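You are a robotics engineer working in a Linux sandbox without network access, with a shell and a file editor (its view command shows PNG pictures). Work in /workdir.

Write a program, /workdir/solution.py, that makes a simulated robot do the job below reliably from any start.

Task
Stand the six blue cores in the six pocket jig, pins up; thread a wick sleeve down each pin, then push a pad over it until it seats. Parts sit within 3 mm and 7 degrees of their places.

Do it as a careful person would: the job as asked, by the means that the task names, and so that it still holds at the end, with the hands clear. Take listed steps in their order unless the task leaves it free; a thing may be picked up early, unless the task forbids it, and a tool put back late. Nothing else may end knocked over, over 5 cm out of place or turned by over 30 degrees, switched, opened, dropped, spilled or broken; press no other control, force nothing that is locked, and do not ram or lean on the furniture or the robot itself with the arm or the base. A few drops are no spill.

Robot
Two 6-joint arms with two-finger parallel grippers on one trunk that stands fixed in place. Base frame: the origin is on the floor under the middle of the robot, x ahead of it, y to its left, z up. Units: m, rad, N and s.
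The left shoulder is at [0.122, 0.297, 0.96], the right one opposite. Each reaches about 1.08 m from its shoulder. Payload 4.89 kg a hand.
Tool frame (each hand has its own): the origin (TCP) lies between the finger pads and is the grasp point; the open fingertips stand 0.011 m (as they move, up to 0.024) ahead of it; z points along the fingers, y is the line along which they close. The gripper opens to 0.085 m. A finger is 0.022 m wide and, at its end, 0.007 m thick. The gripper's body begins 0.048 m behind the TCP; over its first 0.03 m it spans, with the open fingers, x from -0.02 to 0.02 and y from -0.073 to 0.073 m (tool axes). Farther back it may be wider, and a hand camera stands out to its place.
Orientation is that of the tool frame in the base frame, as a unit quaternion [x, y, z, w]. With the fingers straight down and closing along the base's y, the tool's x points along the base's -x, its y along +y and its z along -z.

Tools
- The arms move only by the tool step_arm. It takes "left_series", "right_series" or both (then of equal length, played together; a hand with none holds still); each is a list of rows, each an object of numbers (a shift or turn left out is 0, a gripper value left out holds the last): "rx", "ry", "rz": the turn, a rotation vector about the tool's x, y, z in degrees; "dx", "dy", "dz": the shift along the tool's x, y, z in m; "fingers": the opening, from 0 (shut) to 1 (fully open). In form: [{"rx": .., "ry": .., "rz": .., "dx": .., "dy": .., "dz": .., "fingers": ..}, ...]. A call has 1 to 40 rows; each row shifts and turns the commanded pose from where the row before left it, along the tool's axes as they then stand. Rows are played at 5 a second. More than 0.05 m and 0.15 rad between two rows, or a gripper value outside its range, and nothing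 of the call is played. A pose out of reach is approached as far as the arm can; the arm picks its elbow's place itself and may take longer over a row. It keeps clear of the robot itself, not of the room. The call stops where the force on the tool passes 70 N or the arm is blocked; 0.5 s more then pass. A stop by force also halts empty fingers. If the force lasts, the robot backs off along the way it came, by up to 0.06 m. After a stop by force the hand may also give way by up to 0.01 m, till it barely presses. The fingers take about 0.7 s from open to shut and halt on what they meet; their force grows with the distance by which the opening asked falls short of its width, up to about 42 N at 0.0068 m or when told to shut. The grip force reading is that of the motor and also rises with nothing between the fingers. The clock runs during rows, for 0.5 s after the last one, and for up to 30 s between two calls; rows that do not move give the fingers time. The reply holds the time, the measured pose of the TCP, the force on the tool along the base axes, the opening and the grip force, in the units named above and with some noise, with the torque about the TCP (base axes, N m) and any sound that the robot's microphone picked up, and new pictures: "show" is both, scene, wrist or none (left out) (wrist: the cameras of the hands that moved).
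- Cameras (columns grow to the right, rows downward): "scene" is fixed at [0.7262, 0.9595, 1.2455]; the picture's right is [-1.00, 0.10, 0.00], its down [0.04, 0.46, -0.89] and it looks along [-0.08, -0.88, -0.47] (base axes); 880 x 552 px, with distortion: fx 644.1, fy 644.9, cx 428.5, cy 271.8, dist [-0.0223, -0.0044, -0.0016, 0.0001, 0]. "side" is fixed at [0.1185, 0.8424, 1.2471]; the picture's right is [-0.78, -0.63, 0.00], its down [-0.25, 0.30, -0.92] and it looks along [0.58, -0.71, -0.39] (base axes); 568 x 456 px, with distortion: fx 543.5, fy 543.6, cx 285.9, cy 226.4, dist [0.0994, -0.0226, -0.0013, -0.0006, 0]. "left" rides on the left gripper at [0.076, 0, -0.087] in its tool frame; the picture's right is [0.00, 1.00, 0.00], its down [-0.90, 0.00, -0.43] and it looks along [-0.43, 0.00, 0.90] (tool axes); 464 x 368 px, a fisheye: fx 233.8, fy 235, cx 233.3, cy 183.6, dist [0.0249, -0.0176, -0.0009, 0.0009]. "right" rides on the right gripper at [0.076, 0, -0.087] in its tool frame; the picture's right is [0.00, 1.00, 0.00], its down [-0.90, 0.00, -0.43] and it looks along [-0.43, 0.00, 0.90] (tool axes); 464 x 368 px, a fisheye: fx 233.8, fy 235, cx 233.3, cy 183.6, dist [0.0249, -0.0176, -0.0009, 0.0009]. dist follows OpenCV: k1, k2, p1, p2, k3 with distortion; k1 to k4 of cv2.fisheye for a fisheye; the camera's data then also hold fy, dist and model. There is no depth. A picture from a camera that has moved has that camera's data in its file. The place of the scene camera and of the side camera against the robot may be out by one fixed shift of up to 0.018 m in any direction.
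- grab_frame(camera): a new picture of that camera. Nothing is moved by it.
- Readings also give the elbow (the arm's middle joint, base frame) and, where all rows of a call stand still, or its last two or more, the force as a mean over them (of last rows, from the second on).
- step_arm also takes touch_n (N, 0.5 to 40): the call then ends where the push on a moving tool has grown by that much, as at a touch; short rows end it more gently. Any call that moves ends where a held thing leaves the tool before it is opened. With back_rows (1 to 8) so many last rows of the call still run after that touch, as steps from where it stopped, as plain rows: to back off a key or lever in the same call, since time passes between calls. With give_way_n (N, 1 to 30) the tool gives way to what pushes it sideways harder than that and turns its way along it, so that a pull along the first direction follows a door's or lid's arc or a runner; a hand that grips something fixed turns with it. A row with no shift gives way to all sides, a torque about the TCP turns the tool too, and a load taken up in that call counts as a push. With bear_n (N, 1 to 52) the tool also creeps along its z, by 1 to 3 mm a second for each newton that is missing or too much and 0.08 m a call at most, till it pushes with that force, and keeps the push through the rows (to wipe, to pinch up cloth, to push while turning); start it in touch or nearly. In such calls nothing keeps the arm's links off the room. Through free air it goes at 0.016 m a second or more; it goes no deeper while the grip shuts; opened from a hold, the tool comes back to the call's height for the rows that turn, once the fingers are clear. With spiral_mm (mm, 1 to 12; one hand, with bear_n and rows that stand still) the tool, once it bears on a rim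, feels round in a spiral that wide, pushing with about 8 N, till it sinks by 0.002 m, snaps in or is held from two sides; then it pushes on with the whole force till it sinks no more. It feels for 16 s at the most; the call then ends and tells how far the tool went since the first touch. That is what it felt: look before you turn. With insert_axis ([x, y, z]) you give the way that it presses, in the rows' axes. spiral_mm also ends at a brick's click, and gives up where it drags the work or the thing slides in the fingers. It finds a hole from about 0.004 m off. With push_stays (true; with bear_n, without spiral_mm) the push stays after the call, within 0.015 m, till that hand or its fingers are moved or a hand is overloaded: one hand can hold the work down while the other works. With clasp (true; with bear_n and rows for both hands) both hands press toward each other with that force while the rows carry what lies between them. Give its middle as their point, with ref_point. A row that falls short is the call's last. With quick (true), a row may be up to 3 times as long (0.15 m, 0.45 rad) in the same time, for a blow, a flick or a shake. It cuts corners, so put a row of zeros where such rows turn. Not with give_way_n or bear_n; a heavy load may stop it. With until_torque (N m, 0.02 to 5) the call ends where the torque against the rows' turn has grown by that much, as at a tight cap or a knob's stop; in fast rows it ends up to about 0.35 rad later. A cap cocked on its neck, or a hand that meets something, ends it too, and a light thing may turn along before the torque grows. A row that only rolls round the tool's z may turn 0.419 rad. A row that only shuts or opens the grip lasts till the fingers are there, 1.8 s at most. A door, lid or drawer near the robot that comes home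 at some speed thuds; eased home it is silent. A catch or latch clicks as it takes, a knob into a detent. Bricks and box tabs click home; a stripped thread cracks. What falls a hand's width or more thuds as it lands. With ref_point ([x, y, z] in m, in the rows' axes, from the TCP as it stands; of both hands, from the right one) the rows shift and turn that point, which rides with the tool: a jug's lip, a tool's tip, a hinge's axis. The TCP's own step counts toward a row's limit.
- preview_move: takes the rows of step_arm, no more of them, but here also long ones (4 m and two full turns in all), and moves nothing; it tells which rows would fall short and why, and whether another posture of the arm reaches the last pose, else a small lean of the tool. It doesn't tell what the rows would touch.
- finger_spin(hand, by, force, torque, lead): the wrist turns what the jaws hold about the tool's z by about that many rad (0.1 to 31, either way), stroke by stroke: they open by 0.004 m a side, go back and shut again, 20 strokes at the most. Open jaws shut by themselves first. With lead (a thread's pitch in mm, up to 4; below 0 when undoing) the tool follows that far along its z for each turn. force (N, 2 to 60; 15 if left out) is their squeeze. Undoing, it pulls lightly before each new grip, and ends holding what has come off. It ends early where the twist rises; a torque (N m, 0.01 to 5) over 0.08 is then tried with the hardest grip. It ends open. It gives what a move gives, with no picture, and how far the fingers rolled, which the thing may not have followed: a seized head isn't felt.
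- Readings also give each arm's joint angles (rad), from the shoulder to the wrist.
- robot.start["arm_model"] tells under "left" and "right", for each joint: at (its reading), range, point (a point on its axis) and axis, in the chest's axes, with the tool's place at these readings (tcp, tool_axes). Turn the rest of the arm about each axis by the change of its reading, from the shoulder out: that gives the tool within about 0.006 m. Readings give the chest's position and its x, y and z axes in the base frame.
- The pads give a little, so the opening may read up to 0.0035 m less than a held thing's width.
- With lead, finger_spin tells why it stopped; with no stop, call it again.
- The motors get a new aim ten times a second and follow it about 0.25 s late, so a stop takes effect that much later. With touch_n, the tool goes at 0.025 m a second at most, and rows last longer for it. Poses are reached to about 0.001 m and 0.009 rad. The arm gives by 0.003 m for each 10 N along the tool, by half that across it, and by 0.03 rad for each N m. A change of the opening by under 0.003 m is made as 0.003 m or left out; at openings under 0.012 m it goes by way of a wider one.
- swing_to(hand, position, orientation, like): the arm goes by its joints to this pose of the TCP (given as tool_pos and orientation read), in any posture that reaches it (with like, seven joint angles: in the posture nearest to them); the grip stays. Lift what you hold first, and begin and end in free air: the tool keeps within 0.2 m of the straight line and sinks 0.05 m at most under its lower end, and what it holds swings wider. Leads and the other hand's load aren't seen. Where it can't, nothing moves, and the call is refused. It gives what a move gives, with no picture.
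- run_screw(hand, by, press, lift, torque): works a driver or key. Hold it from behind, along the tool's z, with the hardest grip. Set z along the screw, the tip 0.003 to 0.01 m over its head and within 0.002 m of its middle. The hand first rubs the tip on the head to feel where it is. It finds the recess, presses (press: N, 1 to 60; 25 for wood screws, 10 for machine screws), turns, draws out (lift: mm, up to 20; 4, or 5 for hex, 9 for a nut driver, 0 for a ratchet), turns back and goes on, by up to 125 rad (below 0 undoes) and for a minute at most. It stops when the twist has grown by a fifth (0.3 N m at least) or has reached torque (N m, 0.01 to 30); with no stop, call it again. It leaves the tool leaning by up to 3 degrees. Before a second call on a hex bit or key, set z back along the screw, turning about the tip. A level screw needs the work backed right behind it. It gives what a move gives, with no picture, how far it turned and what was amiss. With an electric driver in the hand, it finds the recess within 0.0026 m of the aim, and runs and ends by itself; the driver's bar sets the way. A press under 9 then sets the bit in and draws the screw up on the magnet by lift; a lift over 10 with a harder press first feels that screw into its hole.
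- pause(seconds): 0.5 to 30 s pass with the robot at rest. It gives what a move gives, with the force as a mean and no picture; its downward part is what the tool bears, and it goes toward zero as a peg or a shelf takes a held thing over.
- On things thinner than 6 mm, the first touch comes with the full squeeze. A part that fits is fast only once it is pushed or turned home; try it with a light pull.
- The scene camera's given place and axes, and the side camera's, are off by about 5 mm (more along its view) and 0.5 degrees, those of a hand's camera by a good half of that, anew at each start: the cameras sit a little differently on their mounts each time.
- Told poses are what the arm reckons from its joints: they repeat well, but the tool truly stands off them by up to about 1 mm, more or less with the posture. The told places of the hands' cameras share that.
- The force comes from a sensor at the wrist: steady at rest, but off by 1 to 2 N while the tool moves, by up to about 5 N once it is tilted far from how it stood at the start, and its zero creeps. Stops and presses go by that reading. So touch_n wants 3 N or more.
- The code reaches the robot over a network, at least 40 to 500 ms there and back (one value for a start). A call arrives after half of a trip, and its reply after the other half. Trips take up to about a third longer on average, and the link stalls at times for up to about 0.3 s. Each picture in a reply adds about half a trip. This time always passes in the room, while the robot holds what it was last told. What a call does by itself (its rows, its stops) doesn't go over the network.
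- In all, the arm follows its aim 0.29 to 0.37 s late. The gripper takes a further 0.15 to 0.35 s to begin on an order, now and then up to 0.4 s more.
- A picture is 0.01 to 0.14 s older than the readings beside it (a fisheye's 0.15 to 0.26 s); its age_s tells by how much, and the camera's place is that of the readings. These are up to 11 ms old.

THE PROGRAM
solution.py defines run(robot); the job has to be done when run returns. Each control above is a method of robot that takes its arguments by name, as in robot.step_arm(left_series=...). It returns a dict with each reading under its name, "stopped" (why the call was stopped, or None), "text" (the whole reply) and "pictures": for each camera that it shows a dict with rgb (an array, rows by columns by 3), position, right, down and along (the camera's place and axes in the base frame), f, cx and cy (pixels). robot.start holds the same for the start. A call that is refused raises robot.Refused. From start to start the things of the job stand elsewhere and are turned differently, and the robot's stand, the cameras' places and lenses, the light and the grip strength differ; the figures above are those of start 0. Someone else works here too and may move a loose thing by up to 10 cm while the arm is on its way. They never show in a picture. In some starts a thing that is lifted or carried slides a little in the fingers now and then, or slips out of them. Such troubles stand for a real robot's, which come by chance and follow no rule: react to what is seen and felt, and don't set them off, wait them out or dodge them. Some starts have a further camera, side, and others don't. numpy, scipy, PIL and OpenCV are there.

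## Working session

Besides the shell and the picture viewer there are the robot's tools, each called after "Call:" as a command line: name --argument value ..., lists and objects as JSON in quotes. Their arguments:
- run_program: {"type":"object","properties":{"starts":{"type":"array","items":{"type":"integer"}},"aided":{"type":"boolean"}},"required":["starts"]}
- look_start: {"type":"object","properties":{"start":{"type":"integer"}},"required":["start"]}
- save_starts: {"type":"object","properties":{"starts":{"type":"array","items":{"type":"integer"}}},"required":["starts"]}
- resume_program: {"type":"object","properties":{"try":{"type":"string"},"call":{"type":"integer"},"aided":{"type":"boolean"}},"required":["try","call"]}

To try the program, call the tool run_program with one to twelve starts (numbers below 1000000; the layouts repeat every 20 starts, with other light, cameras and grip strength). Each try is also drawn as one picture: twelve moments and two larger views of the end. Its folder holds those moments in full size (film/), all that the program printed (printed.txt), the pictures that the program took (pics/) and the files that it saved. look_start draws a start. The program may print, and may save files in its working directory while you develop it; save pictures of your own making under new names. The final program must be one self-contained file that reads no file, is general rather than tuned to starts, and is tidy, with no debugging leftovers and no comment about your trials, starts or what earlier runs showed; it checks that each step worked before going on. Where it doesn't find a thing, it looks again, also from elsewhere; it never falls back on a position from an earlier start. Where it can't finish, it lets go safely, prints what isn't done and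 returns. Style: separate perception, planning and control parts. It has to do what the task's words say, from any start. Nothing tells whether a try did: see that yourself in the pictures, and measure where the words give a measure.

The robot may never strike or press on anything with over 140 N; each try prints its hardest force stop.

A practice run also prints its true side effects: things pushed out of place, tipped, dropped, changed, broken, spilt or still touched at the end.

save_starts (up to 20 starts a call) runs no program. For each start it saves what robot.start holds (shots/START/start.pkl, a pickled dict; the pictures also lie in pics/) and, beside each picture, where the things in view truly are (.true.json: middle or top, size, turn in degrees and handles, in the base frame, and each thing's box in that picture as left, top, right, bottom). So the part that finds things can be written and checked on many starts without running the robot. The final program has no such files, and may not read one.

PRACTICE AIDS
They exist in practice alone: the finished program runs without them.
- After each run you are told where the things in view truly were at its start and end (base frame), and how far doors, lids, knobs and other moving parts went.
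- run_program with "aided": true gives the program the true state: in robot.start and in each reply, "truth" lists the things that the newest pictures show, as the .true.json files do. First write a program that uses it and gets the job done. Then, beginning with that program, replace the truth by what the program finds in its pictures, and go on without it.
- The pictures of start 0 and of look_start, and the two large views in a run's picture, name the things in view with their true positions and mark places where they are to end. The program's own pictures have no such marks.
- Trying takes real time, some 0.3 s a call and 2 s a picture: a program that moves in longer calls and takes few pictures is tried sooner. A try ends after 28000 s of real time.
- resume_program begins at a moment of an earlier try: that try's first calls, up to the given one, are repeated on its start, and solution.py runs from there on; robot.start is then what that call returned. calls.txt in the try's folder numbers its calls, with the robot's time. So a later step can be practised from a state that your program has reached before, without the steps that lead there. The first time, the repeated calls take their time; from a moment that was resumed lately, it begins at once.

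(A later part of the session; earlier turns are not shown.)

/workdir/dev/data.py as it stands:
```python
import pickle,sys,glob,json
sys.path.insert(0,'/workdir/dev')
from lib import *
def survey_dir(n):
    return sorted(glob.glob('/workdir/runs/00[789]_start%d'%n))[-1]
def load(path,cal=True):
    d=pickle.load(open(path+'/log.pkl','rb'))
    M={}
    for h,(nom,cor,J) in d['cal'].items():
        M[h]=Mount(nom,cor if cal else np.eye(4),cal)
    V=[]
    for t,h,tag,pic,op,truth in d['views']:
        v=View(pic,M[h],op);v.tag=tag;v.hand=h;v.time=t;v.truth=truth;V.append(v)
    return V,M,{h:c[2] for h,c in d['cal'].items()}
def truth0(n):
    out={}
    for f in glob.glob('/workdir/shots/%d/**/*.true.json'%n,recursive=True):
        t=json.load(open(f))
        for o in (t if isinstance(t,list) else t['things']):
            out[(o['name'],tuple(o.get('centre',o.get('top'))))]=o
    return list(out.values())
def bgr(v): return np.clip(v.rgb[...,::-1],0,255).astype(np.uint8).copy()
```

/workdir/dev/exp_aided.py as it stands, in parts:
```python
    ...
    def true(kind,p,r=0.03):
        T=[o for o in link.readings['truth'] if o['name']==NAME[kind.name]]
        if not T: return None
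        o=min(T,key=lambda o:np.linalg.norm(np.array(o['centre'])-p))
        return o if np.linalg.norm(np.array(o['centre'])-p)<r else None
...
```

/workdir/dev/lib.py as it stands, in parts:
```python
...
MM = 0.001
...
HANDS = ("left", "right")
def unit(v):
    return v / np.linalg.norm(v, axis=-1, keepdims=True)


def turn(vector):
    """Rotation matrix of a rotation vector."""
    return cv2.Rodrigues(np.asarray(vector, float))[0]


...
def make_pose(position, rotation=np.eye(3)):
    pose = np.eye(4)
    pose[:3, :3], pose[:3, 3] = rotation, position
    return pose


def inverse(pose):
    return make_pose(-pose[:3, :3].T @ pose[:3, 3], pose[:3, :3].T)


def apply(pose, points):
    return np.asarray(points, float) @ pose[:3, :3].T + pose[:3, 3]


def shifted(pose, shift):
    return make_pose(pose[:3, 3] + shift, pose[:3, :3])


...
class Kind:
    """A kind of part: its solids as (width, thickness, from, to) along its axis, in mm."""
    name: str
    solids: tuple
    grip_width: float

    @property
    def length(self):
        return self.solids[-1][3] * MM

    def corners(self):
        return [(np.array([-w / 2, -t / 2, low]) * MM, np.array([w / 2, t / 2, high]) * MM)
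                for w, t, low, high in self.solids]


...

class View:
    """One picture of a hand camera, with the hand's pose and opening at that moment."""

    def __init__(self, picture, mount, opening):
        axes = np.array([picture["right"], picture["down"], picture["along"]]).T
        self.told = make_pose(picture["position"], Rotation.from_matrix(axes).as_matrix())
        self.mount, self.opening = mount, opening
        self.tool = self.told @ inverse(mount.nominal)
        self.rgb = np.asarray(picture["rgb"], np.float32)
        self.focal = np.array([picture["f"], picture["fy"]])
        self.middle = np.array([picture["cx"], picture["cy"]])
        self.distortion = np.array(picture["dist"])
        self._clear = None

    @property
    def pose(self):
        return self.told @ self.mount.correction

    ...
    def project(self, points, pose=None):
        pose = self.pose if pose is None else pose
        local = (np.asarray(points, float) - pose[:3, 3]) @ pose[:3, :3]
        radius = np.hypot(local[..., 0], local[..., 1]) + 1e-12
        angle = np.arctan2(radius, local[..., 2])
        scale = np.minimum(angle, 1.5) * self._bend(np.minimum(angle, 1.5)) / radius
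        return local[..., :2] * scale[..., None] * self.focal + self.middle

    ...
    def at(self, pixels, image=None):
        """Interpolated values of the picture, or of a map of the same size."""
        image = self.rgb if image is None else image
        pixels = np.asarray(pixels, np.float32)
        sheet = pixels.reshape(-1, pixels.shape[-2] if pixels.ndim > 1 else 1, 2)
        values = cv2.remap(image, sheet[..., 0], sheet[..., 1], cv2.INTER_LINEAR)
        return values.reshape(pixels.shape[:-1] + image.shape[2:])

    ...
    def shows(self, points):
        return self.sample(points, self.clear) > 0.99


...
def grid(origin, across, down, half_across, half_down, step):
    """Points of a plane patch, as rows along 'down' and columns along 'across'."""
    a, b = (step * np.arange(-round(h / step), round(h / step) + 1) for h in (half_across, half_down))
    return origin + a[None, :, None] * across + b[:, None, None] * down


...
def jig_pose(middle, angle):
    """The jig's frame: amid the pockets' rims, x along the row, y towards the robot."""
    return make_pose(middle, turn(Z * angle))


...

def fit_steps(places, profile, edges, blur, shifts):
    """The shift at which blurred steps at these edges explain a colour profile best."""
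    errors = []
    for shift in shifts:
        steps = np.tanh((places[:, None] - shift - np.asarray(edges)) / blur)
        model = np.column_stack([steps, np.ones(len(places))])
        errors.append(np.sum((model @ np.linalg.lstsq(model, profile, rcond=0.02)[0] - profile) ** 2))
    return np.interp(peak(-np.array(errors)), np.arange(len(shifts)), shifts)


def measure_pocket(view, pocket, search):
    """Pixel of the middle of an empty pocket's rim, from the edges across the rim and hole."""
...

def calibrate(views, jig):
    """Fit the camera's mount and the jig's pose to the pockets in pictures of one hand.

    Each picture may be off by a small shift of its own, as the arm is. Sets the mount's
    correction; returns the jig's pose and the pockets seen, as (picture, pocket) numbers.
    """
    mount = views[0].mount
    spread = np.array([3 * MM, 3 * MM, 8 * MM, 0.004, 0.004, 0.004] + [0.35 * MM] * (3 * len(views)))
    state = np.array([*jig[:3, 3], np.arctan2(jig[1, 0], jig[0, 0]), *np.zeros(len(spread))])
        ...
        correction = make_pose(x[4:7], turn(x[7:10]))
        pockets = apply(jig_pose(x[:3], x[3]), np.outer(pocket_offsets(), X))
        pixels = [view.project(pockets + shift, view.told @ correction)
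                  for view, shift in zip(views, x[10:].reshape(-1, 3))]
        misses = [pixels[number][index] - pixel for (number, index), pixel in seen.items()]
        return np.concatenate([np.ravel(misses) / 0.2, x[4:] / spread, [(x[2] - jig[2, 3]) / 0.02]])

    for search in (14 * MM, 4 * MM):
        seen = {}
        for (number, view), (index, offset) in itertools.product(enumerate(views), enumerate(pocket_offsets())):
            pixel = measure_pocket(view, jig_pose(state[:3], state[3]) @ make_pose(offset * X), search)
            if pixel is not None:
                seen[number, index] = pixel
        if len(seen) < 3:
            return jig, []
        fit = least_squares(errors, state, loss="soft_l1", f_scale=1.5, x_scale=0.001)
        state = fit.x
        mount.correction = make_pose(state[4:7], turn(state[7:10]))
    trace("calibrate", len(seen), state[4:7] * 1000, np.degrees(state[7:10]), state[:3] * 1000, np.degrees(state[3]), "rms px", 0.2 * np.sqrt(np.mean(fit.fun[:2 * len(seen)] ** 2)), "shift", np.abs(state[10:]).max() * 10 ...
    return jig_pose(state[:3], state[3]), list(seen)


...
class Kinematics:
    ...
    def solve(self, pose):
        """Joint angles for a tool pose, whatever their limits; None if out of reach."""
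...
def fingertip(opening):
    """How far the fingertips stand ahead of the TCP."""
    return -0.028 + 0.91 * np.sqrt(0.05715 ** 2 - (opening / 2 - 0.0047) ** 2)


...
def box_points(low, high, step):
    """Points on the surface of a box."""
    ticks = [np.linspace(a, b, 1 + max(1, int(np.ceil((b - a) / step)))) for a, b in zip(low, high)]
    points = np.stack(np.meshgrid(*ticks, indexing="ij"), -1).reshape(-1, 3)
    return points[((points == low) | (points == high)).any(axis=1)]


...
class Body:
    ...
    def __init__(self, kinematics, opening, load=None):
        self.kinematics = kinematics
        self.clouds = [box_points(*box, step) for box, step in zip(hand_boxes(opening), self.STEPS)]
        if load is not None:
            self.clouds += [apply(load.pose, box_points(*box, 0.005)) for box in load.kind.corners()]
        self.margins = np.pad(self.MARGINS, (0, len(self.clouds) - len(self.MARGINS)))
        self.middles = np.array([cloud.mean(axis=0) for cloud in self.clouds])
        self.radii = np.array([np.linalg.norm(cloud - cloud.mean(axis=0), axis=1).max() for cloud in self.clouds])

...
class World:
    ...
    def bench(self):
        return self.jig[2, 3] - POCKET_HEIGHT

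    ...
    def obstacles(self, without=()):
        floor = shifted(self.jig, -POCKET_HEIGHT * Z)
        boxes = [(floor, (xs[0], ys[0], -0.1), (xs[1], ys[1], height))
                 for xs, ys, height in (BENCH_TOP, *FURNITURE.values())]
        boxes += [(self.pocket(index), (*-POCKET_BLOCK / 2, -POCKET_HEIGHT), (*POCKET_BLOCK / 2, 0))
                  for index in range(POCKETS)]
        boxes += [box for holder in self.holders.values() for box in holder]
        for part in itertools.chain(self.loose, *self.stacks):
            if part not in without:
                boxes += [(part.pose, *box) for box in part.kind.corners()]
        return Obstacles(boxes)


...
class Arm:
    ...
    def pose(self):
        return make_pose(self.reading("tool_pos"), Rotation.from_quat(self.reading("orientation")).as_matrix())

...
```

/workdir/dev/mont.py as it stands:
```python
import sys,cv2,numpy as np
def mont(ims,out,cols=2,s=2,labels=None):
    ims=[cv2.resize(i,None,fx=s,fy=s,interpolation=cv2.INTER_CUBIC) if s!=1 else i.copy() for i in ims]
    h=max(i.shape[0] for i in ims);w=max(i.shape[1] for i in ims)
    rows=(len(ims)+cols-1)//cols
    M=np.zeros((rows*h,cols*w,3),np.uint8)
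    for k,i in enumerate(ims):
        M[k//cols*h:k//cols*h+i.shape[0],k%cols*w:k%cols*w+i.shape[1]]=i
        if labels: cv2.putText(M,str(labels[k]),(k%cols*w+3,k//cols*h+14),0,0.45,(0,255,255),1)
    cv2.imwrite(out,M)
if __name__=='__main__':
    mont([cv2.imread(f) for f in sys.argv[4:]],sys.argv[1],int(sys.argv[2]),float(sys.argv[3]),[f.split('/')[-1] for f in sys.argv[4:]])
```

View /tmp/m.png

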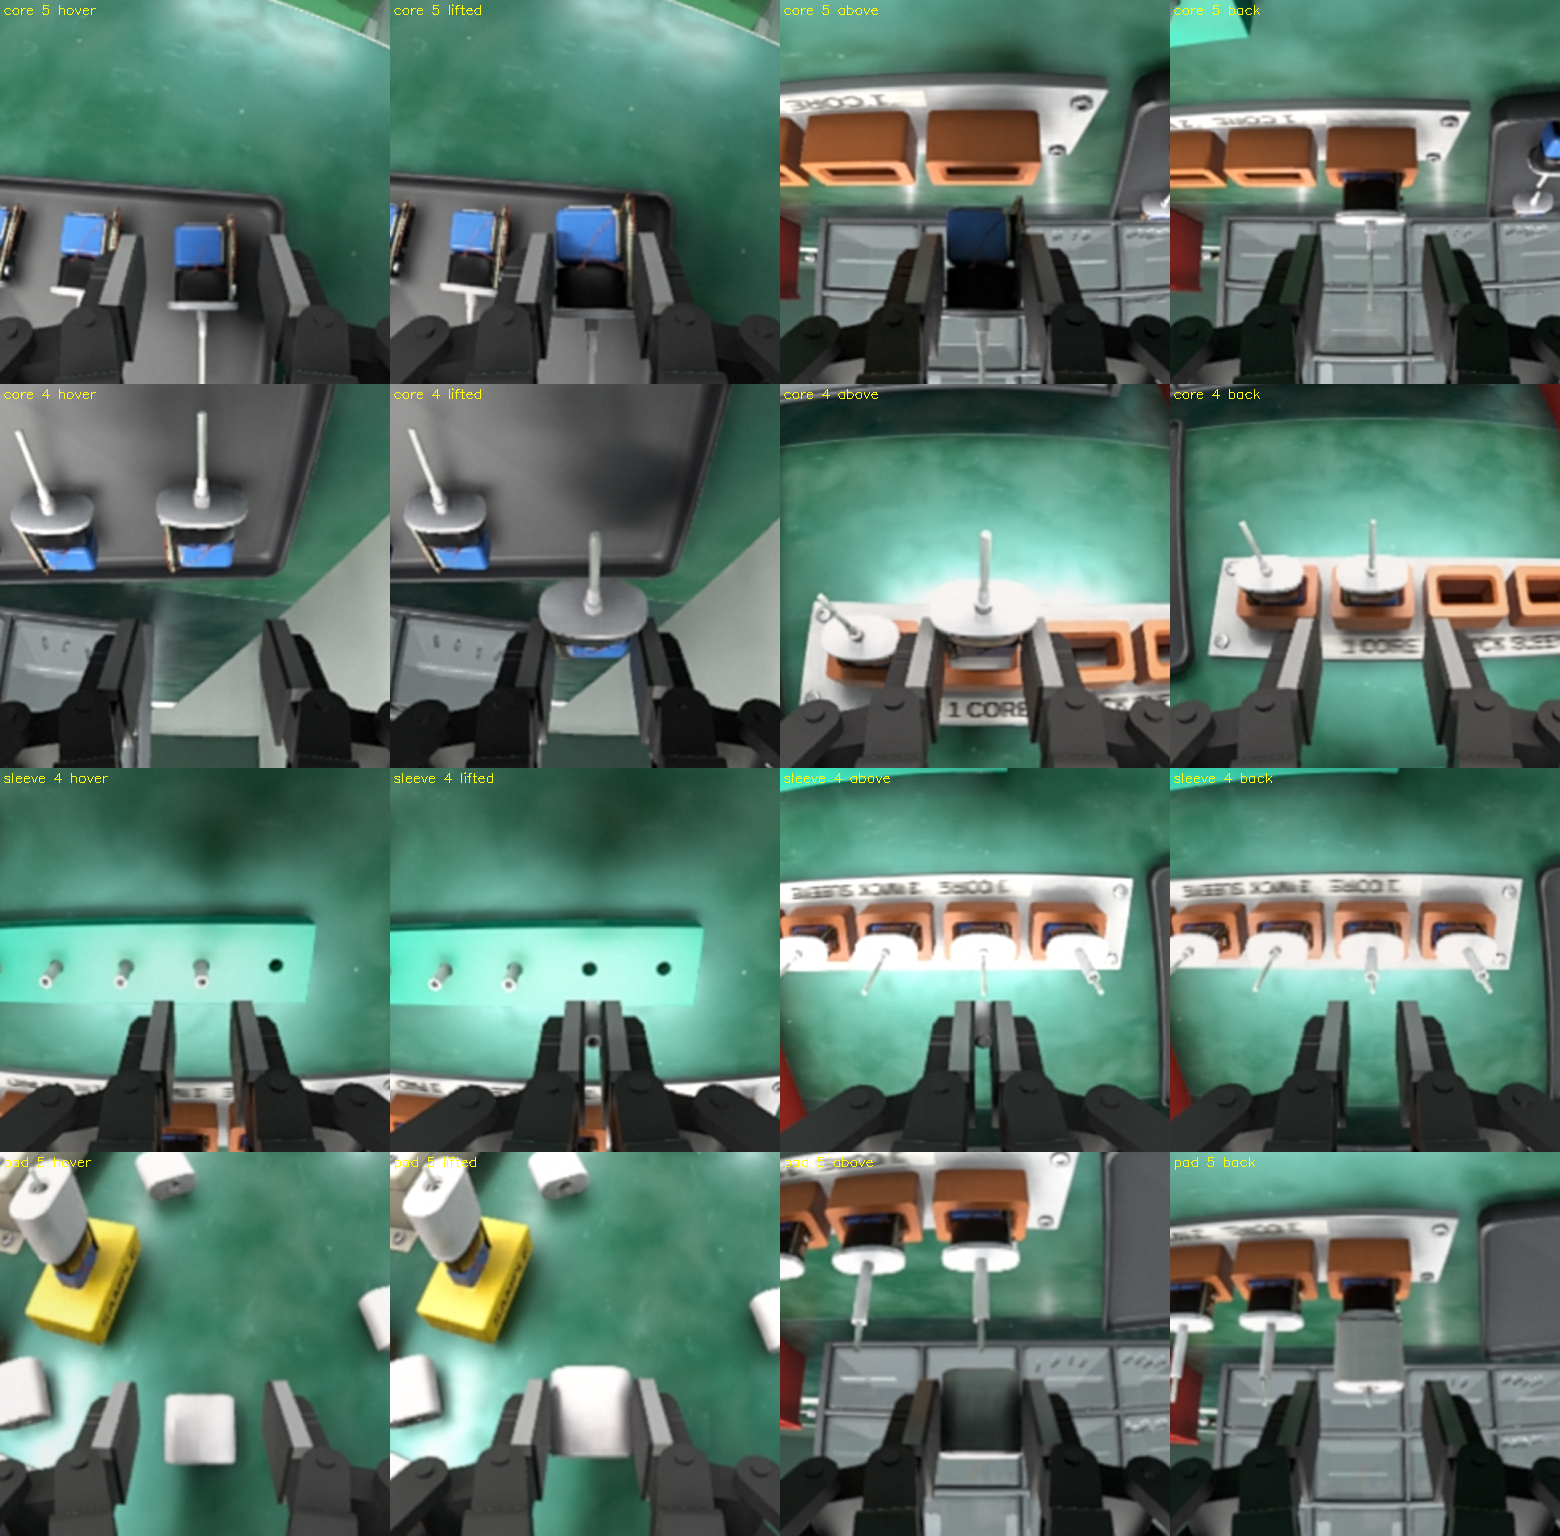

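```bash
cd /workdir; cat > /tmp/a.py <<'E'
import sys;sys.path.insert(0,'dev')
from data import *
from mont import mont
V,M,J=load('runs/016_start21')
D={v.tag:v for v in V}
ims=[bgr(D['core 5 lifted'])[160:300,182:282],bgr(D['core 4 hover'])[60:200,182:282],bgr(D['core 4 lifted'])[130:270,182:282],bgr(D['pad 5 above'])[80:220,182:282]]
V,M,J=load(survey_dir(7))
ims+=[bgr(V[3])[100:240,160:260],bgr(V[4])[70:210,190:290],bgr(V[5])[50:190,150:250],bgr(V[5])[0:140,10:110]]
mont(ims,'/tmp/m.png',4,4.5)
E
python3 /tmp/a.py
```

```text
(no output)
```

View /tmp/m.png

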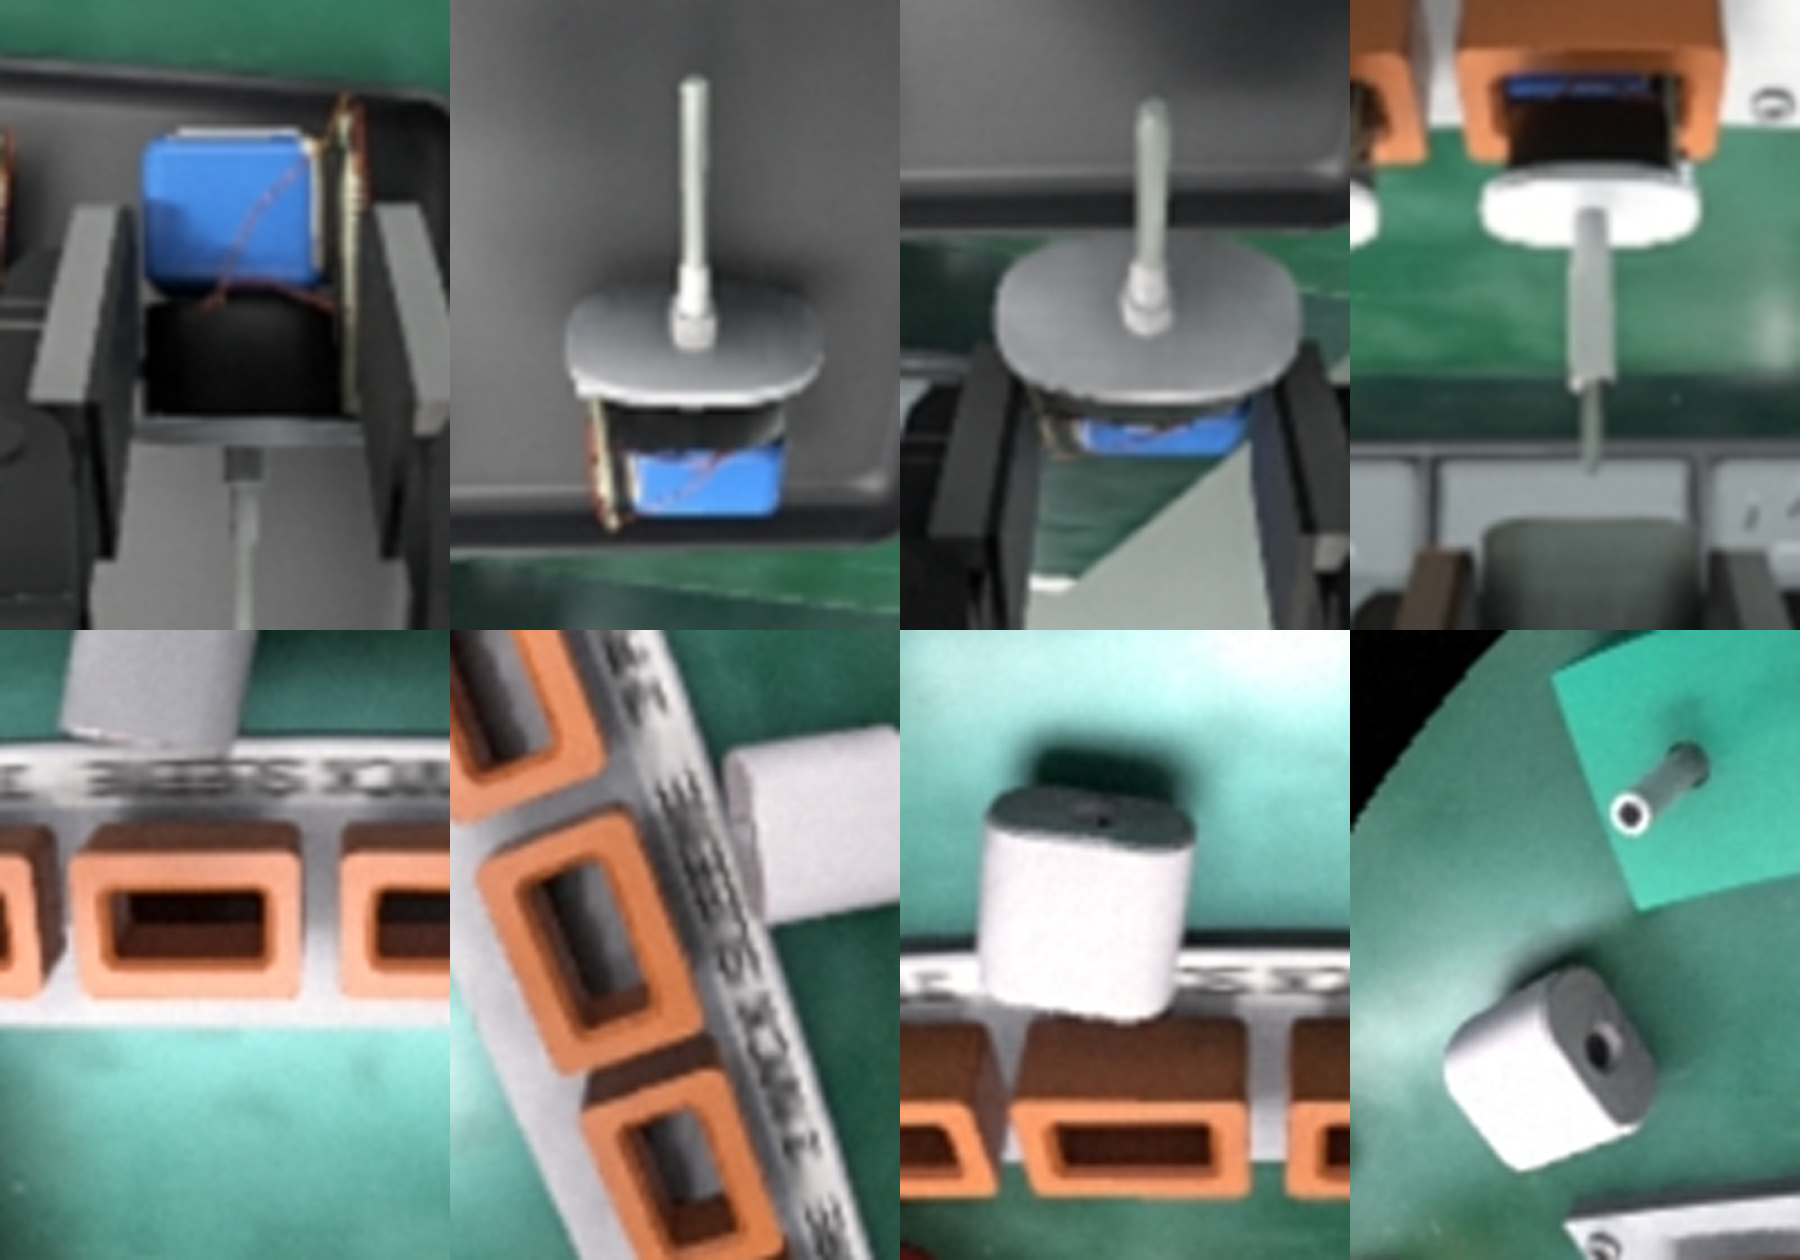

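```bash
cd /workdir; mkdir -p old; cp -r src old/src_016; 
cat > src/05_parts.py <<'E'

# --------------------------------------------------------------------------------------
# Parts and fixtures. A part's frame has its origin at the foot, x along its width and
# z along its pin or bore. The jig's frame lies amid the pockets' rims, with x along the
# row and y towards the robot.
# --------------------------------------------------------------------------------------

class Prism:
    """A convex solid along z, given in mm: a box, or an oval of that exponent (2 is an ellipse)."""

    def __init__(self, width, thickness, low, high, oval=None, x=0.0):
        self.oval = oval
        self.low = np.array([x - width / 2, -thickness / 2, low]) * MM
        self.high = np.array([x + width / 2, thickness / 2, high]) * MM
        count = 24 if oval else 4
        angles = (np.arange(count) + 0.5) * 2 * np.pi / count
        circle = np.column_stack([np.cos(angles), np.sin(angles), np.zeros(count)])
        outline = np.sign(circle) * np.abs(circle) ** (2 / oval if oval else 0)
        self.corners = (outline * [width / 2, thickness / 2, 0] + x * X) * MM
        self.sides = np.roll(self.corners, -1, axis=0) - self.corners
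        self.normals = np.vstack([unit(np.cross(self.sides, Z)), -Z, Z])
        self.levels = np.append((self.normals[:-2] * self.corners).sum(axis=1), [-low * MM, high * MM])

    def edges(self, eye):
        """Start and run of each edge that shows from the eye, the silhouette included."""
        facing = self.normals @ eye > self.levels
        front, starts, runs = facing[:-2], [], []
        for cap, level in zip(facing[-2:], (self.low[2], self.high[2])):
            if cap or self.high[2] > self.low[2]:
                starts.append(self.corners[front | cap] + level * Z)
                runs.append(self.sides[front | cap])
        upright = (front != np.roll(front, 1)) | (front & (self.oval is None))
        starts.append(self.corners[upright] + self.low[2] * Z)
        runs.append(np.tile((self.high - self.low) * Z, (upright.sum(), 1)))
        return np.vstack(starts), np.vstack(runs)

    def hides(self, points, eye):
        rates = (eye - points) @ self.normals.T + 1e-12
        crossings = (self.levels - 0.2 * MM - points @ self.normals.T) / rates
        enter = np.where(rates < 0, crossings, 0).max(axis=1)
        return enter < np.where(rates > 0, crossings, 1).min(axis=1)


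@dataclass(frozen=True, eq=False)
class Kind:
    """A kind of thing: the solids that a camera sees, and the boxes that the hand keeps off."""
    name: str
    looks: tuple
    bulk: tuple
    grip_width: float = 0.0

    @property
    def length(self):
        return self.bulk[-1].high[2]


CORE = Kind("core", (Prism(20, 12.5, 1.5, 19.5, x=-3), Prism(23.5, 14, 19.5, 38, 4, x=-1.5), Prism(1.4, 13, 0, 38, x=12),
                     Prism(32, 18, 38, 40, 2.6), Prism(4.4, 4.4, 40, 46, 2), Prism(2.4, 2.4, 46, 80, 2)),
            (Prism(28, 13, 0, 37), Prism(32, 18, 37, 40), Prism(2.4, 2.4, 40, 80)), 28 * MM)
SLEEVE = Kind("sleeve", (Prism(5.8, 5.8, 0, 22, 2),), (Prism(6, 6, 0, 22),), 6 * MM)
PAD = Kind("pad", (Prism(32, 18, 0, 30, 2.6), Prism(7, 7, 30, 30, 2)), (Prism(32, 18, 0, 30),), 30 * MM)
POCKET = Kind("pocket", (Prism(41.5, 28, 0, 0), Prism(32, 18, 0, 0)), (Prism(41.5, 28, -26, 0),))

BENCH_GUESS = 0.76
WORKSPACE = ((0.40, -0.55), (1.15, 0.68))
POCKETS, POCKET_PITCH, POCKET_HEIGHT = 6, 48 * MM, 26 * MM
POCKET_BLOCK = np.array([41.5, 28.0]) * MM
POCKET_HOLE = np.array([28.0, 14.0]) * MM

# What stands on the bench, as ranges along the jig's x and y, and the height over the bench.
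BENCH_TOP = ((-1.5, 0.44), (-1.0, 0.21), 0.0)
FURNITURE = {
    "jig plate": ((-0.166, 0.166), (-0.031, 0.031), 0.006),
    "drawer cabinet": ((-0.05, 0.37), (-0.50, -0.20), 0.22),
    "reject bin": ((-0.242, -0.078), (-0.28, -0.063), 0.09),
    "control box": ((-0.63, -0.268), (-0.30, -0.048), 0.078),
    "emergency stop": ((-0.57, -0.50), (-0.13, -0.06), 0.105),
    "knobs and display": ((-0.63, -0.268), (-0.30, -0.15), 0.17),
    "sample stand": ((-0.297, -0.231), (-0.026, 0.016), 0.028),
    "sample": ((-0.282, -0.246), (-0.016, 0.006), 0.094),
    "next station": ((-1.5, -0.65), (-0.30, -0.04), 0.13),
}


@dataclass(eq=False)
class Part:
    kind: Kind
    pose: np.ndarray

    @property
    def middle(self):
        return apply(self.pose, Z * self.kind.length / 2)

    @property
    def upright(self):
        return abs(self.pose[2, 2]) > 0.7
E
cat > src/11_fit.py <<'E'


def outline(solids, view, pose):
    """Points on the edges of a model that the view shows, their directions and lengths (model frame)."""
    eye = apply(inverse(pose), view.eye)
    starts, runs = (np.vstack(column) for column in zip(*(solid.edges(eye) for solid in solids)))
    spacing = 2.0 * np.linalg.norm(eye) / view.focal[0]
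    lengths = np.linalg.norm(np.cross(runs, unit(eye)), axis=1) / spacing
    ends = np.cumsum(lengths)
    marks = np.arange(0.5, ends[-1])
    edge = np.searchsorted(ends, marks)
    points = starts[edge] + runs[edge] * (1 - (ends[edge] - marks) / lengths[edge])[:, None]
    seen = view.shows(apply(pose, points))
    for solid in solids:
        seen &= ~solid.hides(points, eye)
    return points[seen], unit(runs[edge][seen])


def in_picture(view, points, directions):
    """Pixels of points on edges, and the edges' normals in the picture."""
    pixels = view.project(points)
    return pixels, unit(view.project(points + 0.1 * MM * directions) - pixels)[..., ::-1] * [1, -1]


def edge_scores(solids, views, poses, blur):
    """How well the model's edges lie on edges of the pictures at each of some poses of like attitude."""
    poses = np.asarray(poses)
    total, count = np.zeros(len(poses)), 1
    for view in views:
        points, directions = outline(solids, view, poses[len(poses) // 2])
        if len(points):
            turned = poses[:, :3, :3].transpose(0, 2, 1)
            pixels, normals = in_picture(view, points @ turned + poses[:, None, :3, 3], directions @ turned)
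            contrast = view.contrast(pixels, normals, blur)
            total += (contrast / (contrast + FAINT_EDGE)).sum(axis=1)
            count += len(points)
    return total / count


def nearest_edges(view, pixels, normals, reach):
    """For each pixel, how far along its normal the likeliest edge lies, and how distinct it is."""
    steps = np.arange(-6, 7) * min(reach / 3, 1.0)
    profile = view.contrast(pixels[:, None] + steps[:, None] * normals[:, None], normals[:, None], 0.6)
    before, here, after = profile[:, :-2], profile[:, 1:-1], profile[:, 2:]
    strength = here / (here + FAINT_EDGE) * (here >= before) * (here > after)
    offsets = steps[1:-1] + (steps[1] - steps[0]) * 0.5 * (before - after) / np.minimum(before - 2 * here + after, -1e-9)
    best = (strength * np.exp(-0.5 * (offsets / reach) ** 2)).argmax(axis=1)[:, None]
    offsets, strength = (np.take_along_axis(values, best, 1)[:, 0] for values in (offsets, strength))
    return np.where(strength > 0, offsets, 0), strength


def refine(solids, views, pose, freedom):
    """Fit a model's pose to the edges in the pictures; returns it and the share of edges found.

    Each row of 'freedom' is a motion (shift, then turn about the base's origin) as large as is plausible.
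    """
    amounts, fitted, support = np.zeros(len(freedom)), pose, 0.0
    for reach in (3.0, 3.0, 2.0, 1.5, 1.2, 1.2):
        rows = []
        for view in views:
            points, directions = outline(solids, view, fitted)
            if len(points):
                points = apply(fitted, points)
                pixels, normals = in_picture(view, points, directions @ fitted[:3, :3].T)
                moves = freedom[:, None, :3] + np.cross(freedom[:, None, 3:], points)
                slopes = ((view.project(points + 0.01 * moves) - pixels) * normals).sum(axis=-1).T / 0.01
                rows.append(np.column_stack([slopes, *nearest_edges(view, pixels, normals, reach)]))
        if not rows:
            return pose, 0.0
        rows = np.vstack(rows)
        slopes, offsets, strength = rows[:, :-2], rows[:, -2], rows[:, -1]
        step = np.zeros(len(freedom))
        for _ in range(3):
            weights = strength / (1 + ((offsets - slopes @ step) / (0.5 * reach)) ** 2) / EDGE_SCATTER ** 2
            normal = slopes.T * weights
            step = np.linalg.solve(normal @ slopes + np.eye(len(step)), normal @ offsets - amounts)
        amounts += step
        fitted = moved(fitted, step @ freedom)
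        support = np.mean(strength * np.exp(-0.5 * ((offsets - slopes @ step) / 0.8) ** 2))
    return fitted, support


def moved(pose, motion):
    """The pose after a small motion (shift, then turn about the base's origin)."""
    position = pose[:3, 3]
    return make_pose(position + motion[:3] + np.cross(motion[3:], position), turn(motion[3:]) @ pose[:3, :3])


def motions(pivot, shifts=(), turns=()):
    """Rows of freedom for a fit: these shifts, and these turns about the pivot."""
    return np.array([[*shift, 0, 0, 0] for shift in shifts] + [[*np.cross(pivot, swing), *swing] for swing in turns])


def best_shift(solids, views, pose, shifts, blur=1.0):
    """The pose, shifted by that one of the shifts at which the model's edges fit best."""
    poses = np.tile(pose, (len(shifts), 1, 1))
    poses[:, :3, 3] += shifts
    scores = edge_scores(solids, views, poses, blur)
    return poses[scores.argmax()], scores.max()


def square(half, step):
    """Level shifts on a grid."""
    return grid(0, X, Y, half, half, step).reshape(-1, 3)
E
python3 - <<'E'
import re
s=open('/workdir/src/10_cam.py').read()
s=s.replace('''class View:''','''FAINT_EDGE = 12.0      # grey levels a pixel at which an edge counts half
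EDGE_SCATTER = 1.5     # pixels, allowing for errors that neighbouring edge points share


class View:''')
s=s.replace("        self._clear = None\n","        self._clear, self._tensors = None, {}\n")
s=s.replace('''    @property
    def clear(self):''','''    def contrast(self, pixels, normals, blur):
        """Change of colour along the normals, less half of that across them."""
        if blur not in self._tensors:
            smooth = cv2.GaussianBlur(self.rgb, (0, 0), blur)
            down, across = np.gradient(smooth, axis=(0, 1))
            self._tensors[blur] = np.dstack([(a * b).sum(axis=-1) for a, b in
                                             ((across, across), (across, down), (down, down))])
        xx, xy, yy = np.moveaxis(self.at(pixels, self._tensors[blur]), -1, 0)
        along = xx * normals[..., 0] ** 2 + 2 * xy * normals[..., 0] * normals[..., 1] + yy * normals[..., 1] ** 2
        return np.maximum(np.sqrt(np.abs(along)) - 0.5 * np.sqrt(np.abs(xx + yy - along)), 0)

    @property
    def clear(self):''')
s=s.replace("Trouble","Trouble")
open('/workdir/src/10_cam.py','w').write(s)
s=open('/workdir/src/32_world.py').read()
s=s.replace("box_points(*box, 0.005)) for box in load.kind.corners()","box_points(box.low, box.high, 0.005)) for box in load.kind.bulk")
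open('/workdir/src/32_world.py','w').write(s)
s=open('/workdir/src/34_plan.py').read()
s=s.replace("[(part.pose, *box) for box in part.kind.corners()]","[(part.pose, box.low, box.high) for box in part.kind.bulk]")
open('/workdir/src/34_plan.py','w').write(s)
s=open('/workdir/src/12_jig.py').read()
a=s.index('def fit_steps');b=s.index('def calibrate')
s=s[:a]+'''def measure_pockets(view, jig, search):
    """Pixels of the middles of those pockets' rims that the view shows well, by pocket number."""
    row = [Prism(*(solid.high - solid.low)[:2] / MM, 0, 0, x=offset / MM)
           for offset in pocket_offsets() for solid in POCKET.looks]
    jig, _ = best_shift(row, [view], jig, square(search, MM))
    pixels = {}
    for index, offset in enumerate(pocket_offsets()):
        pocket = jig @ make_pose(offset * X)
        corners = apply(pocket, 1.1 * POCKET.looks[0].corners)
        if unit(view.eye - pocket[:3, 3])[2] > 0.5 and view.shows(corners).all():
            pocket, _ = best_shift(POCKET.looks, [view], pocket, square(search / 4, MM / 2))
            pocket, support = refine(POCKET.looks, [view], pocket, motions(0, (5 * MM * X, 5 * MM * Y)))
            if support > 0.3:
                pixels[index] = view.project(pocket[:3, 3])
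    return pixels


'''+s[b:]
s=s.replace('''        seen = {}
        for (number, view), (index, offset) in itertools.product(enumerate(views), enumerate(pocket_offsets())):
            pixel = measure_pocket(view, jig_pose(state[:3], state[3]) @ make_pose(offset * X), search)
            if pixel is not None:
                seen[number, index] = pixel
''','''        seen = {(number, index): pixel for number, view in enumerate(views)
                for index, pixel in measure_pockets(view, jig_pose(state[:3], state[3]), search).items()}
''')
open('/workdir/src/12_jig.py','w').write(s)
E
python3 dev/build.py
cat > dev/t_cal.py <<'E'
import sys,time;sys.path.insert(0,'/workdir/dev')
from data import *
import lib
lib.trace=lambda *a:res.append(a)
for n in range(20):
    V,M,J=load(survey_dir(n),False);line=''
    for h in HANDS:
        res=[];t=time.time()
        j,seen=calibrate([v for v in V if v.hand==h and v.tag=='cal'],shifted(J[h],[0.004,-0.003,0.002]))
        r=res[-1];true=np.round(J['left'][:3,3]*100)*10;true[2]=786
        line+=' | %2d %-20s %-20s err %-20s %5.2f rms %.2f sh %.2f'%(r[1],r[2].round(1),r[3],(r[4]-true).round(1),r[5]-90,r[7],r[9])
    print(n,line,'%.1f'%(time.time()-t))
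E
python3 dev/t_cal.py
```

```text
0  | 18 [0.8 1.  7.6]        [-0.14 -0.26 -0.14]  err [ 0.2 -0.8  1.9]     -0.19 rms 0.09 sh 0.19 | 15 [-2.  -2.8 -5.4]     [-0.22  0.07  0.09]  err [ 1.1 -1.5 -1.6]     -0.08 rms 0.10 sh 0.18 0.8
1  | 18 [-2.7 -1.1  0.5]     [-0.27  0.08  0.29]  err [ 0.4 -0.9  1.2]      0.02 rms 0.08 sh 0.15 | 18 [-0.6 -0.8  2.2]     [-0.24  0.03  0.19]  err [ 0.7 -0.8 -0.1]     -0.13 rms 0.10 sh 0.12 1.1
2  | 20 [2.3 1.5 1.1]        [-0.21  0.28  0.28]  err [-0.2 -0.6  1. ]      0.11 rms 0.14 sh 0.13 | 18 [ 1.3  1.3 -1.7]     [-0.25 -0.07 -0.14]  err [0.2 0.4 0.4]        -0.06 rms 0.07 sh 0.14 1.0
3  | 19 [ 1.6 -0.8  1.8]     [-0.36  0.27 -0.09]  err [0.2 0.1 0.3]         0.07 rms 0.11 sh 0.12 | 18 [-1.   2.2 -3.6]     [-0.38 -0.05  0.2 ]  err [-0.3  0.1  0.1]      0.08 rms 0.15 sh 0.25 1.1
4  | 21 [ 3.7  0.4 -3.2]     [-0.15  0.2  -0.1 ]  err [0.4 0.3 0.4]         0.17 rms 0.13 sh 0.31 | 18 [ 1.2  1.5 -2.8]     [-0.38  0.11 -0.13]  err [ 0.1  0.1 -0.2]      0.04 rms 0.19 sh 0.21 1.0
5  | 20 [ 1.7 -0.5  0.5]     [-0.56 -0.05  0.03]  err [ 0.3 -0.3  1. ]     -0.07 rms 0.12 sh 0.18 | 18 [1.4 1.5 3.4]        [-0.34 -0.19 -0.06]  err [ 0.6  0.1 -0.4]     -0.08 rms 0.09 sh 0.15 1.0
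6  | 20 [ 0.8 -1.6  0.9]     [-0.13  0.09 -0.11]  err [-1.4 -0.  -0.9]     -0.01 rms 0.22 sh 0.32 | 19 [-0.7 -1.6 -0.1]     [ 0.14 -0.01  0.04]  err [-0.4 -0.4 -1.1]      0.05 rms 0.11 sh 0.21 1.1
7  | 19 [ 3.8 -2.9 -6.5]     [-0.19  0.08 -0.02]  err [-1.2 -0.5  0.4]     -0.01 rms 0.24 sh 0.66 | 18 [0.6 1.8 3.8]        [-0.46 -0.11 -0.17]  err [-1.  -0.3  0.2]      0.11 rms 0.11 sh 0.16 1.0
8  | 21 [1.2 1.9 2.7]        [-0.15  0.08 -0.08]  err [ 0.8  0.2 -0.5]      0.07 rms 0.15 sh 0.13 | 19 [ 2.   3.1 -1.3]     [-0.24  0.16  0.19]  err [ 0.7 -0.3 -0. ]     -0.06 rms 0.16 sh 0.65 1.1
9  | 19 [-0.9 -4.   1.6]     [ 0.16 -0.19 -0.01]  err [-0.3  0.2  0.3]     -0.12 rms 0.18 sh 0.30 | 15 [ 1.  -0.3 -1.6]     [ 0.02 -0.03  0.34]  err [ 0.3 -1.5 -1.8]     -0.31 rms 0.37 sh 0.23 0.7
10  | 22 [ 0.5  0.6 -3.2]     [-0.14  0.17 -0.05]  err [-0.3 -0.2  0.1]      0.10 rms 0.15 sh 0.64 | 18 [-0.6 -2.3 -0.9]     [-0.21  0.02 -0.01]  err [-0.1 -0.4 -0.6]     -0.16 rms 0.13 sh 0.16 1.1
11  | 18 [-0.4 -2.7  0. ]     [-0.13  0.03  0.  ]  err [-0.3  0.5  0.6]     -0.13 rms 0.10 sh 0.10 | 18 [ 2.9 -1.5 -5.2]     [-0.14  0.21  0.1 ]  err [-0.1  0.3  0.1]     -0.04 rms 0.17 sh 0.24 1.0
12  | 19 [-2.3 -1.1 -3. ]     [-0.25 -0.15 -0.06]  err [-0.1  0.5  1.1]      0.03 rms 0.09 sh 0.24 | 18 [-0.3 -1.1 -2.2]     [-0.27 -0.07 -0.51]  err [0.4 0.8 1. ]        -0.19 rms 0.13 sh 0.17 1.0
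13  | 19 [ 1.6 -0.6  2.9]     [-0.31  0.17 -0.08]  err [-0.3  0.6  0.5]      0.05 rms 0.14 sh 0.16 | 18 [-0.6  0.  -1.9]     [-0.38  0.08 -0.  ]  err [ 0.6  0.3 -0.4]     -0.46 rms 0.13 sh 0.16 1.1
14  | 22 [-0.8  0.6 -5.9]     [-0.23 -0.01  0.16]  err [-0.3  0.5  0.7]     -0.07 rms 0.15 sh 0.40 | 18 [-2.3 -5.4  1.3]     [-0.36 -0.08  0.11]  err [-0.1  0.4  0. ]     -0.03 rms 0.09 sh 0.13 1.0
15  | 22 [-0.1 -1.3  0.8]     [-0.31 -0.08  0.09]  err [-1.9 -1.4 -0. ]      0.02 rms 0.12 sh 0.40 | 18 [2.5 1.3 8.3]        [-0.23  0.28  0.13]  err [-0.6 -0.5 -0.5]     -0.08 rms 0.05 sh 0.17 1.1
16  | 18 [ 0.7 -0.7  0. ]     [-0.13  0.03 -0.05]  err [ 0.7 -0.6  0.9]     -0.14 rms 0.06 sh 0.17 | 15 [1.7 1.3 7.4]        [-0.01  0.07  0.07]  err [ 0.6 -0.5 -0.9]      0.01 rms 0.22 sh 0.23 0.8
17  | 21 [-1.9  0.5  1.1]     [-0.14  0.24 -0.12]  err [0.4 0.5 0.2]        -0.03 rms 0.10 sh 0.19 | 18 [ 0.1  0.8 -0.4]     [-0.2  -0.08  0.05]  err [0.3 0.1 0.1]         0.02 rms 0.10 sh 0.18 1.2
18  | 20 [-0.6 -2.  -2.4]     [-0.05  0.03 -0.22]  err [-0.8 -0.2  0.2]     -0.08 rms 0.11 sh 0.24 | 21 [4.4 2.6 1.4]        [-0.21  0.08  0.03]  err [-0.5  0.5 -0. ]     -0.16 rms 0.24 sh 0.42 1.0
19  | 18 [-0.3 -0.8  7.7]     [-0.14  0.1   0.09]  err [ 0.1 -0.3  1.5]      0.30 rms 0.13 sh 0.42 | 18 [0.9 0.5 9.5]        [-0.11  0.22  0.13]  err [0.6 0.2 0.5]        -0.15 rms 0.08 sh 0.24 1.1
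```

```bash
cd /workdir; cat >> dev/data.py <<'E'
import lib,copy
lib.trace=lambda *a:None
def recal(path):
    V,M,J=load(path,False);J2={}
    for h in HANDS:
        J2[h],seen=calibrate([v for v in V if v.hand==h and v.tag=='cal'],J[h]);M[h].calibrated=True
    for v in V: v._clear=None
    return V,M,J2
def overlay(v,items,centre=None,half=50,s=5):
    c=v.project(items[0][1][:3,3] if centre is None else centre);x0,y0=(np.rint(c)-half).astype(int)
    im=cv2.copyMakeBorder(bgr(v),300,300,300,300,0)[max(y0+300,0):y0+300+2*half,max(x0+300,0):x0+300+2*half]
    if im.shape[:2]!=(2*half,2*half): return np.zeros((2*half*s,2*half*s,3),np.uint8)
    im=cv2.resize(im,None,fx=s,fy=s,interpolation=cv2.INTER_CUBIC)
    for k,(solids,pose) in enumerate(items):
        p,_=outline(solids,v,pose)
        if len(p)==0: continue
        for q in (v.project(apply(pose,p))-[x0,y0]+0.5)*s-0.5: cv2.circle(im,tuple(np.rint(q*4).astype(int)),4,[(0,0,255),(0,255,255),(255,0,255)][k%3],-1,cv2.LINE_AA,2)
    return im
E
cat > /tmp/a.py <<'E'
import sys;sys.path.insert(0,'dev')
from data import *
from mont import mont
ims=[]
def fingers(op,gap=0,th=7,L=37):
    return [Prism(th,22,-L,0,x=s*(op*500+th/2+gap)) for s in(-1,1)]
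for n in (2,3,4):
  V,M,J=recal(survey_dir(n))
  for v in V[3:4]:
    v._clear=np.ones(v.rgb.shape[:2],np.float32)
    P=v.tool@make_pose(Z*fingertip(v.opening),turn(Z*np.pi/2))
    for s in(-1,1): ims.append(overlay(v,[(fingers(v.opening),P)],apply(P,[s*0.045,0,-0.02]),50,4))
mont(ims,'/tmp/m.png',3,1)
E
python3 /tmp/a.py
```

```text
(no output)
```

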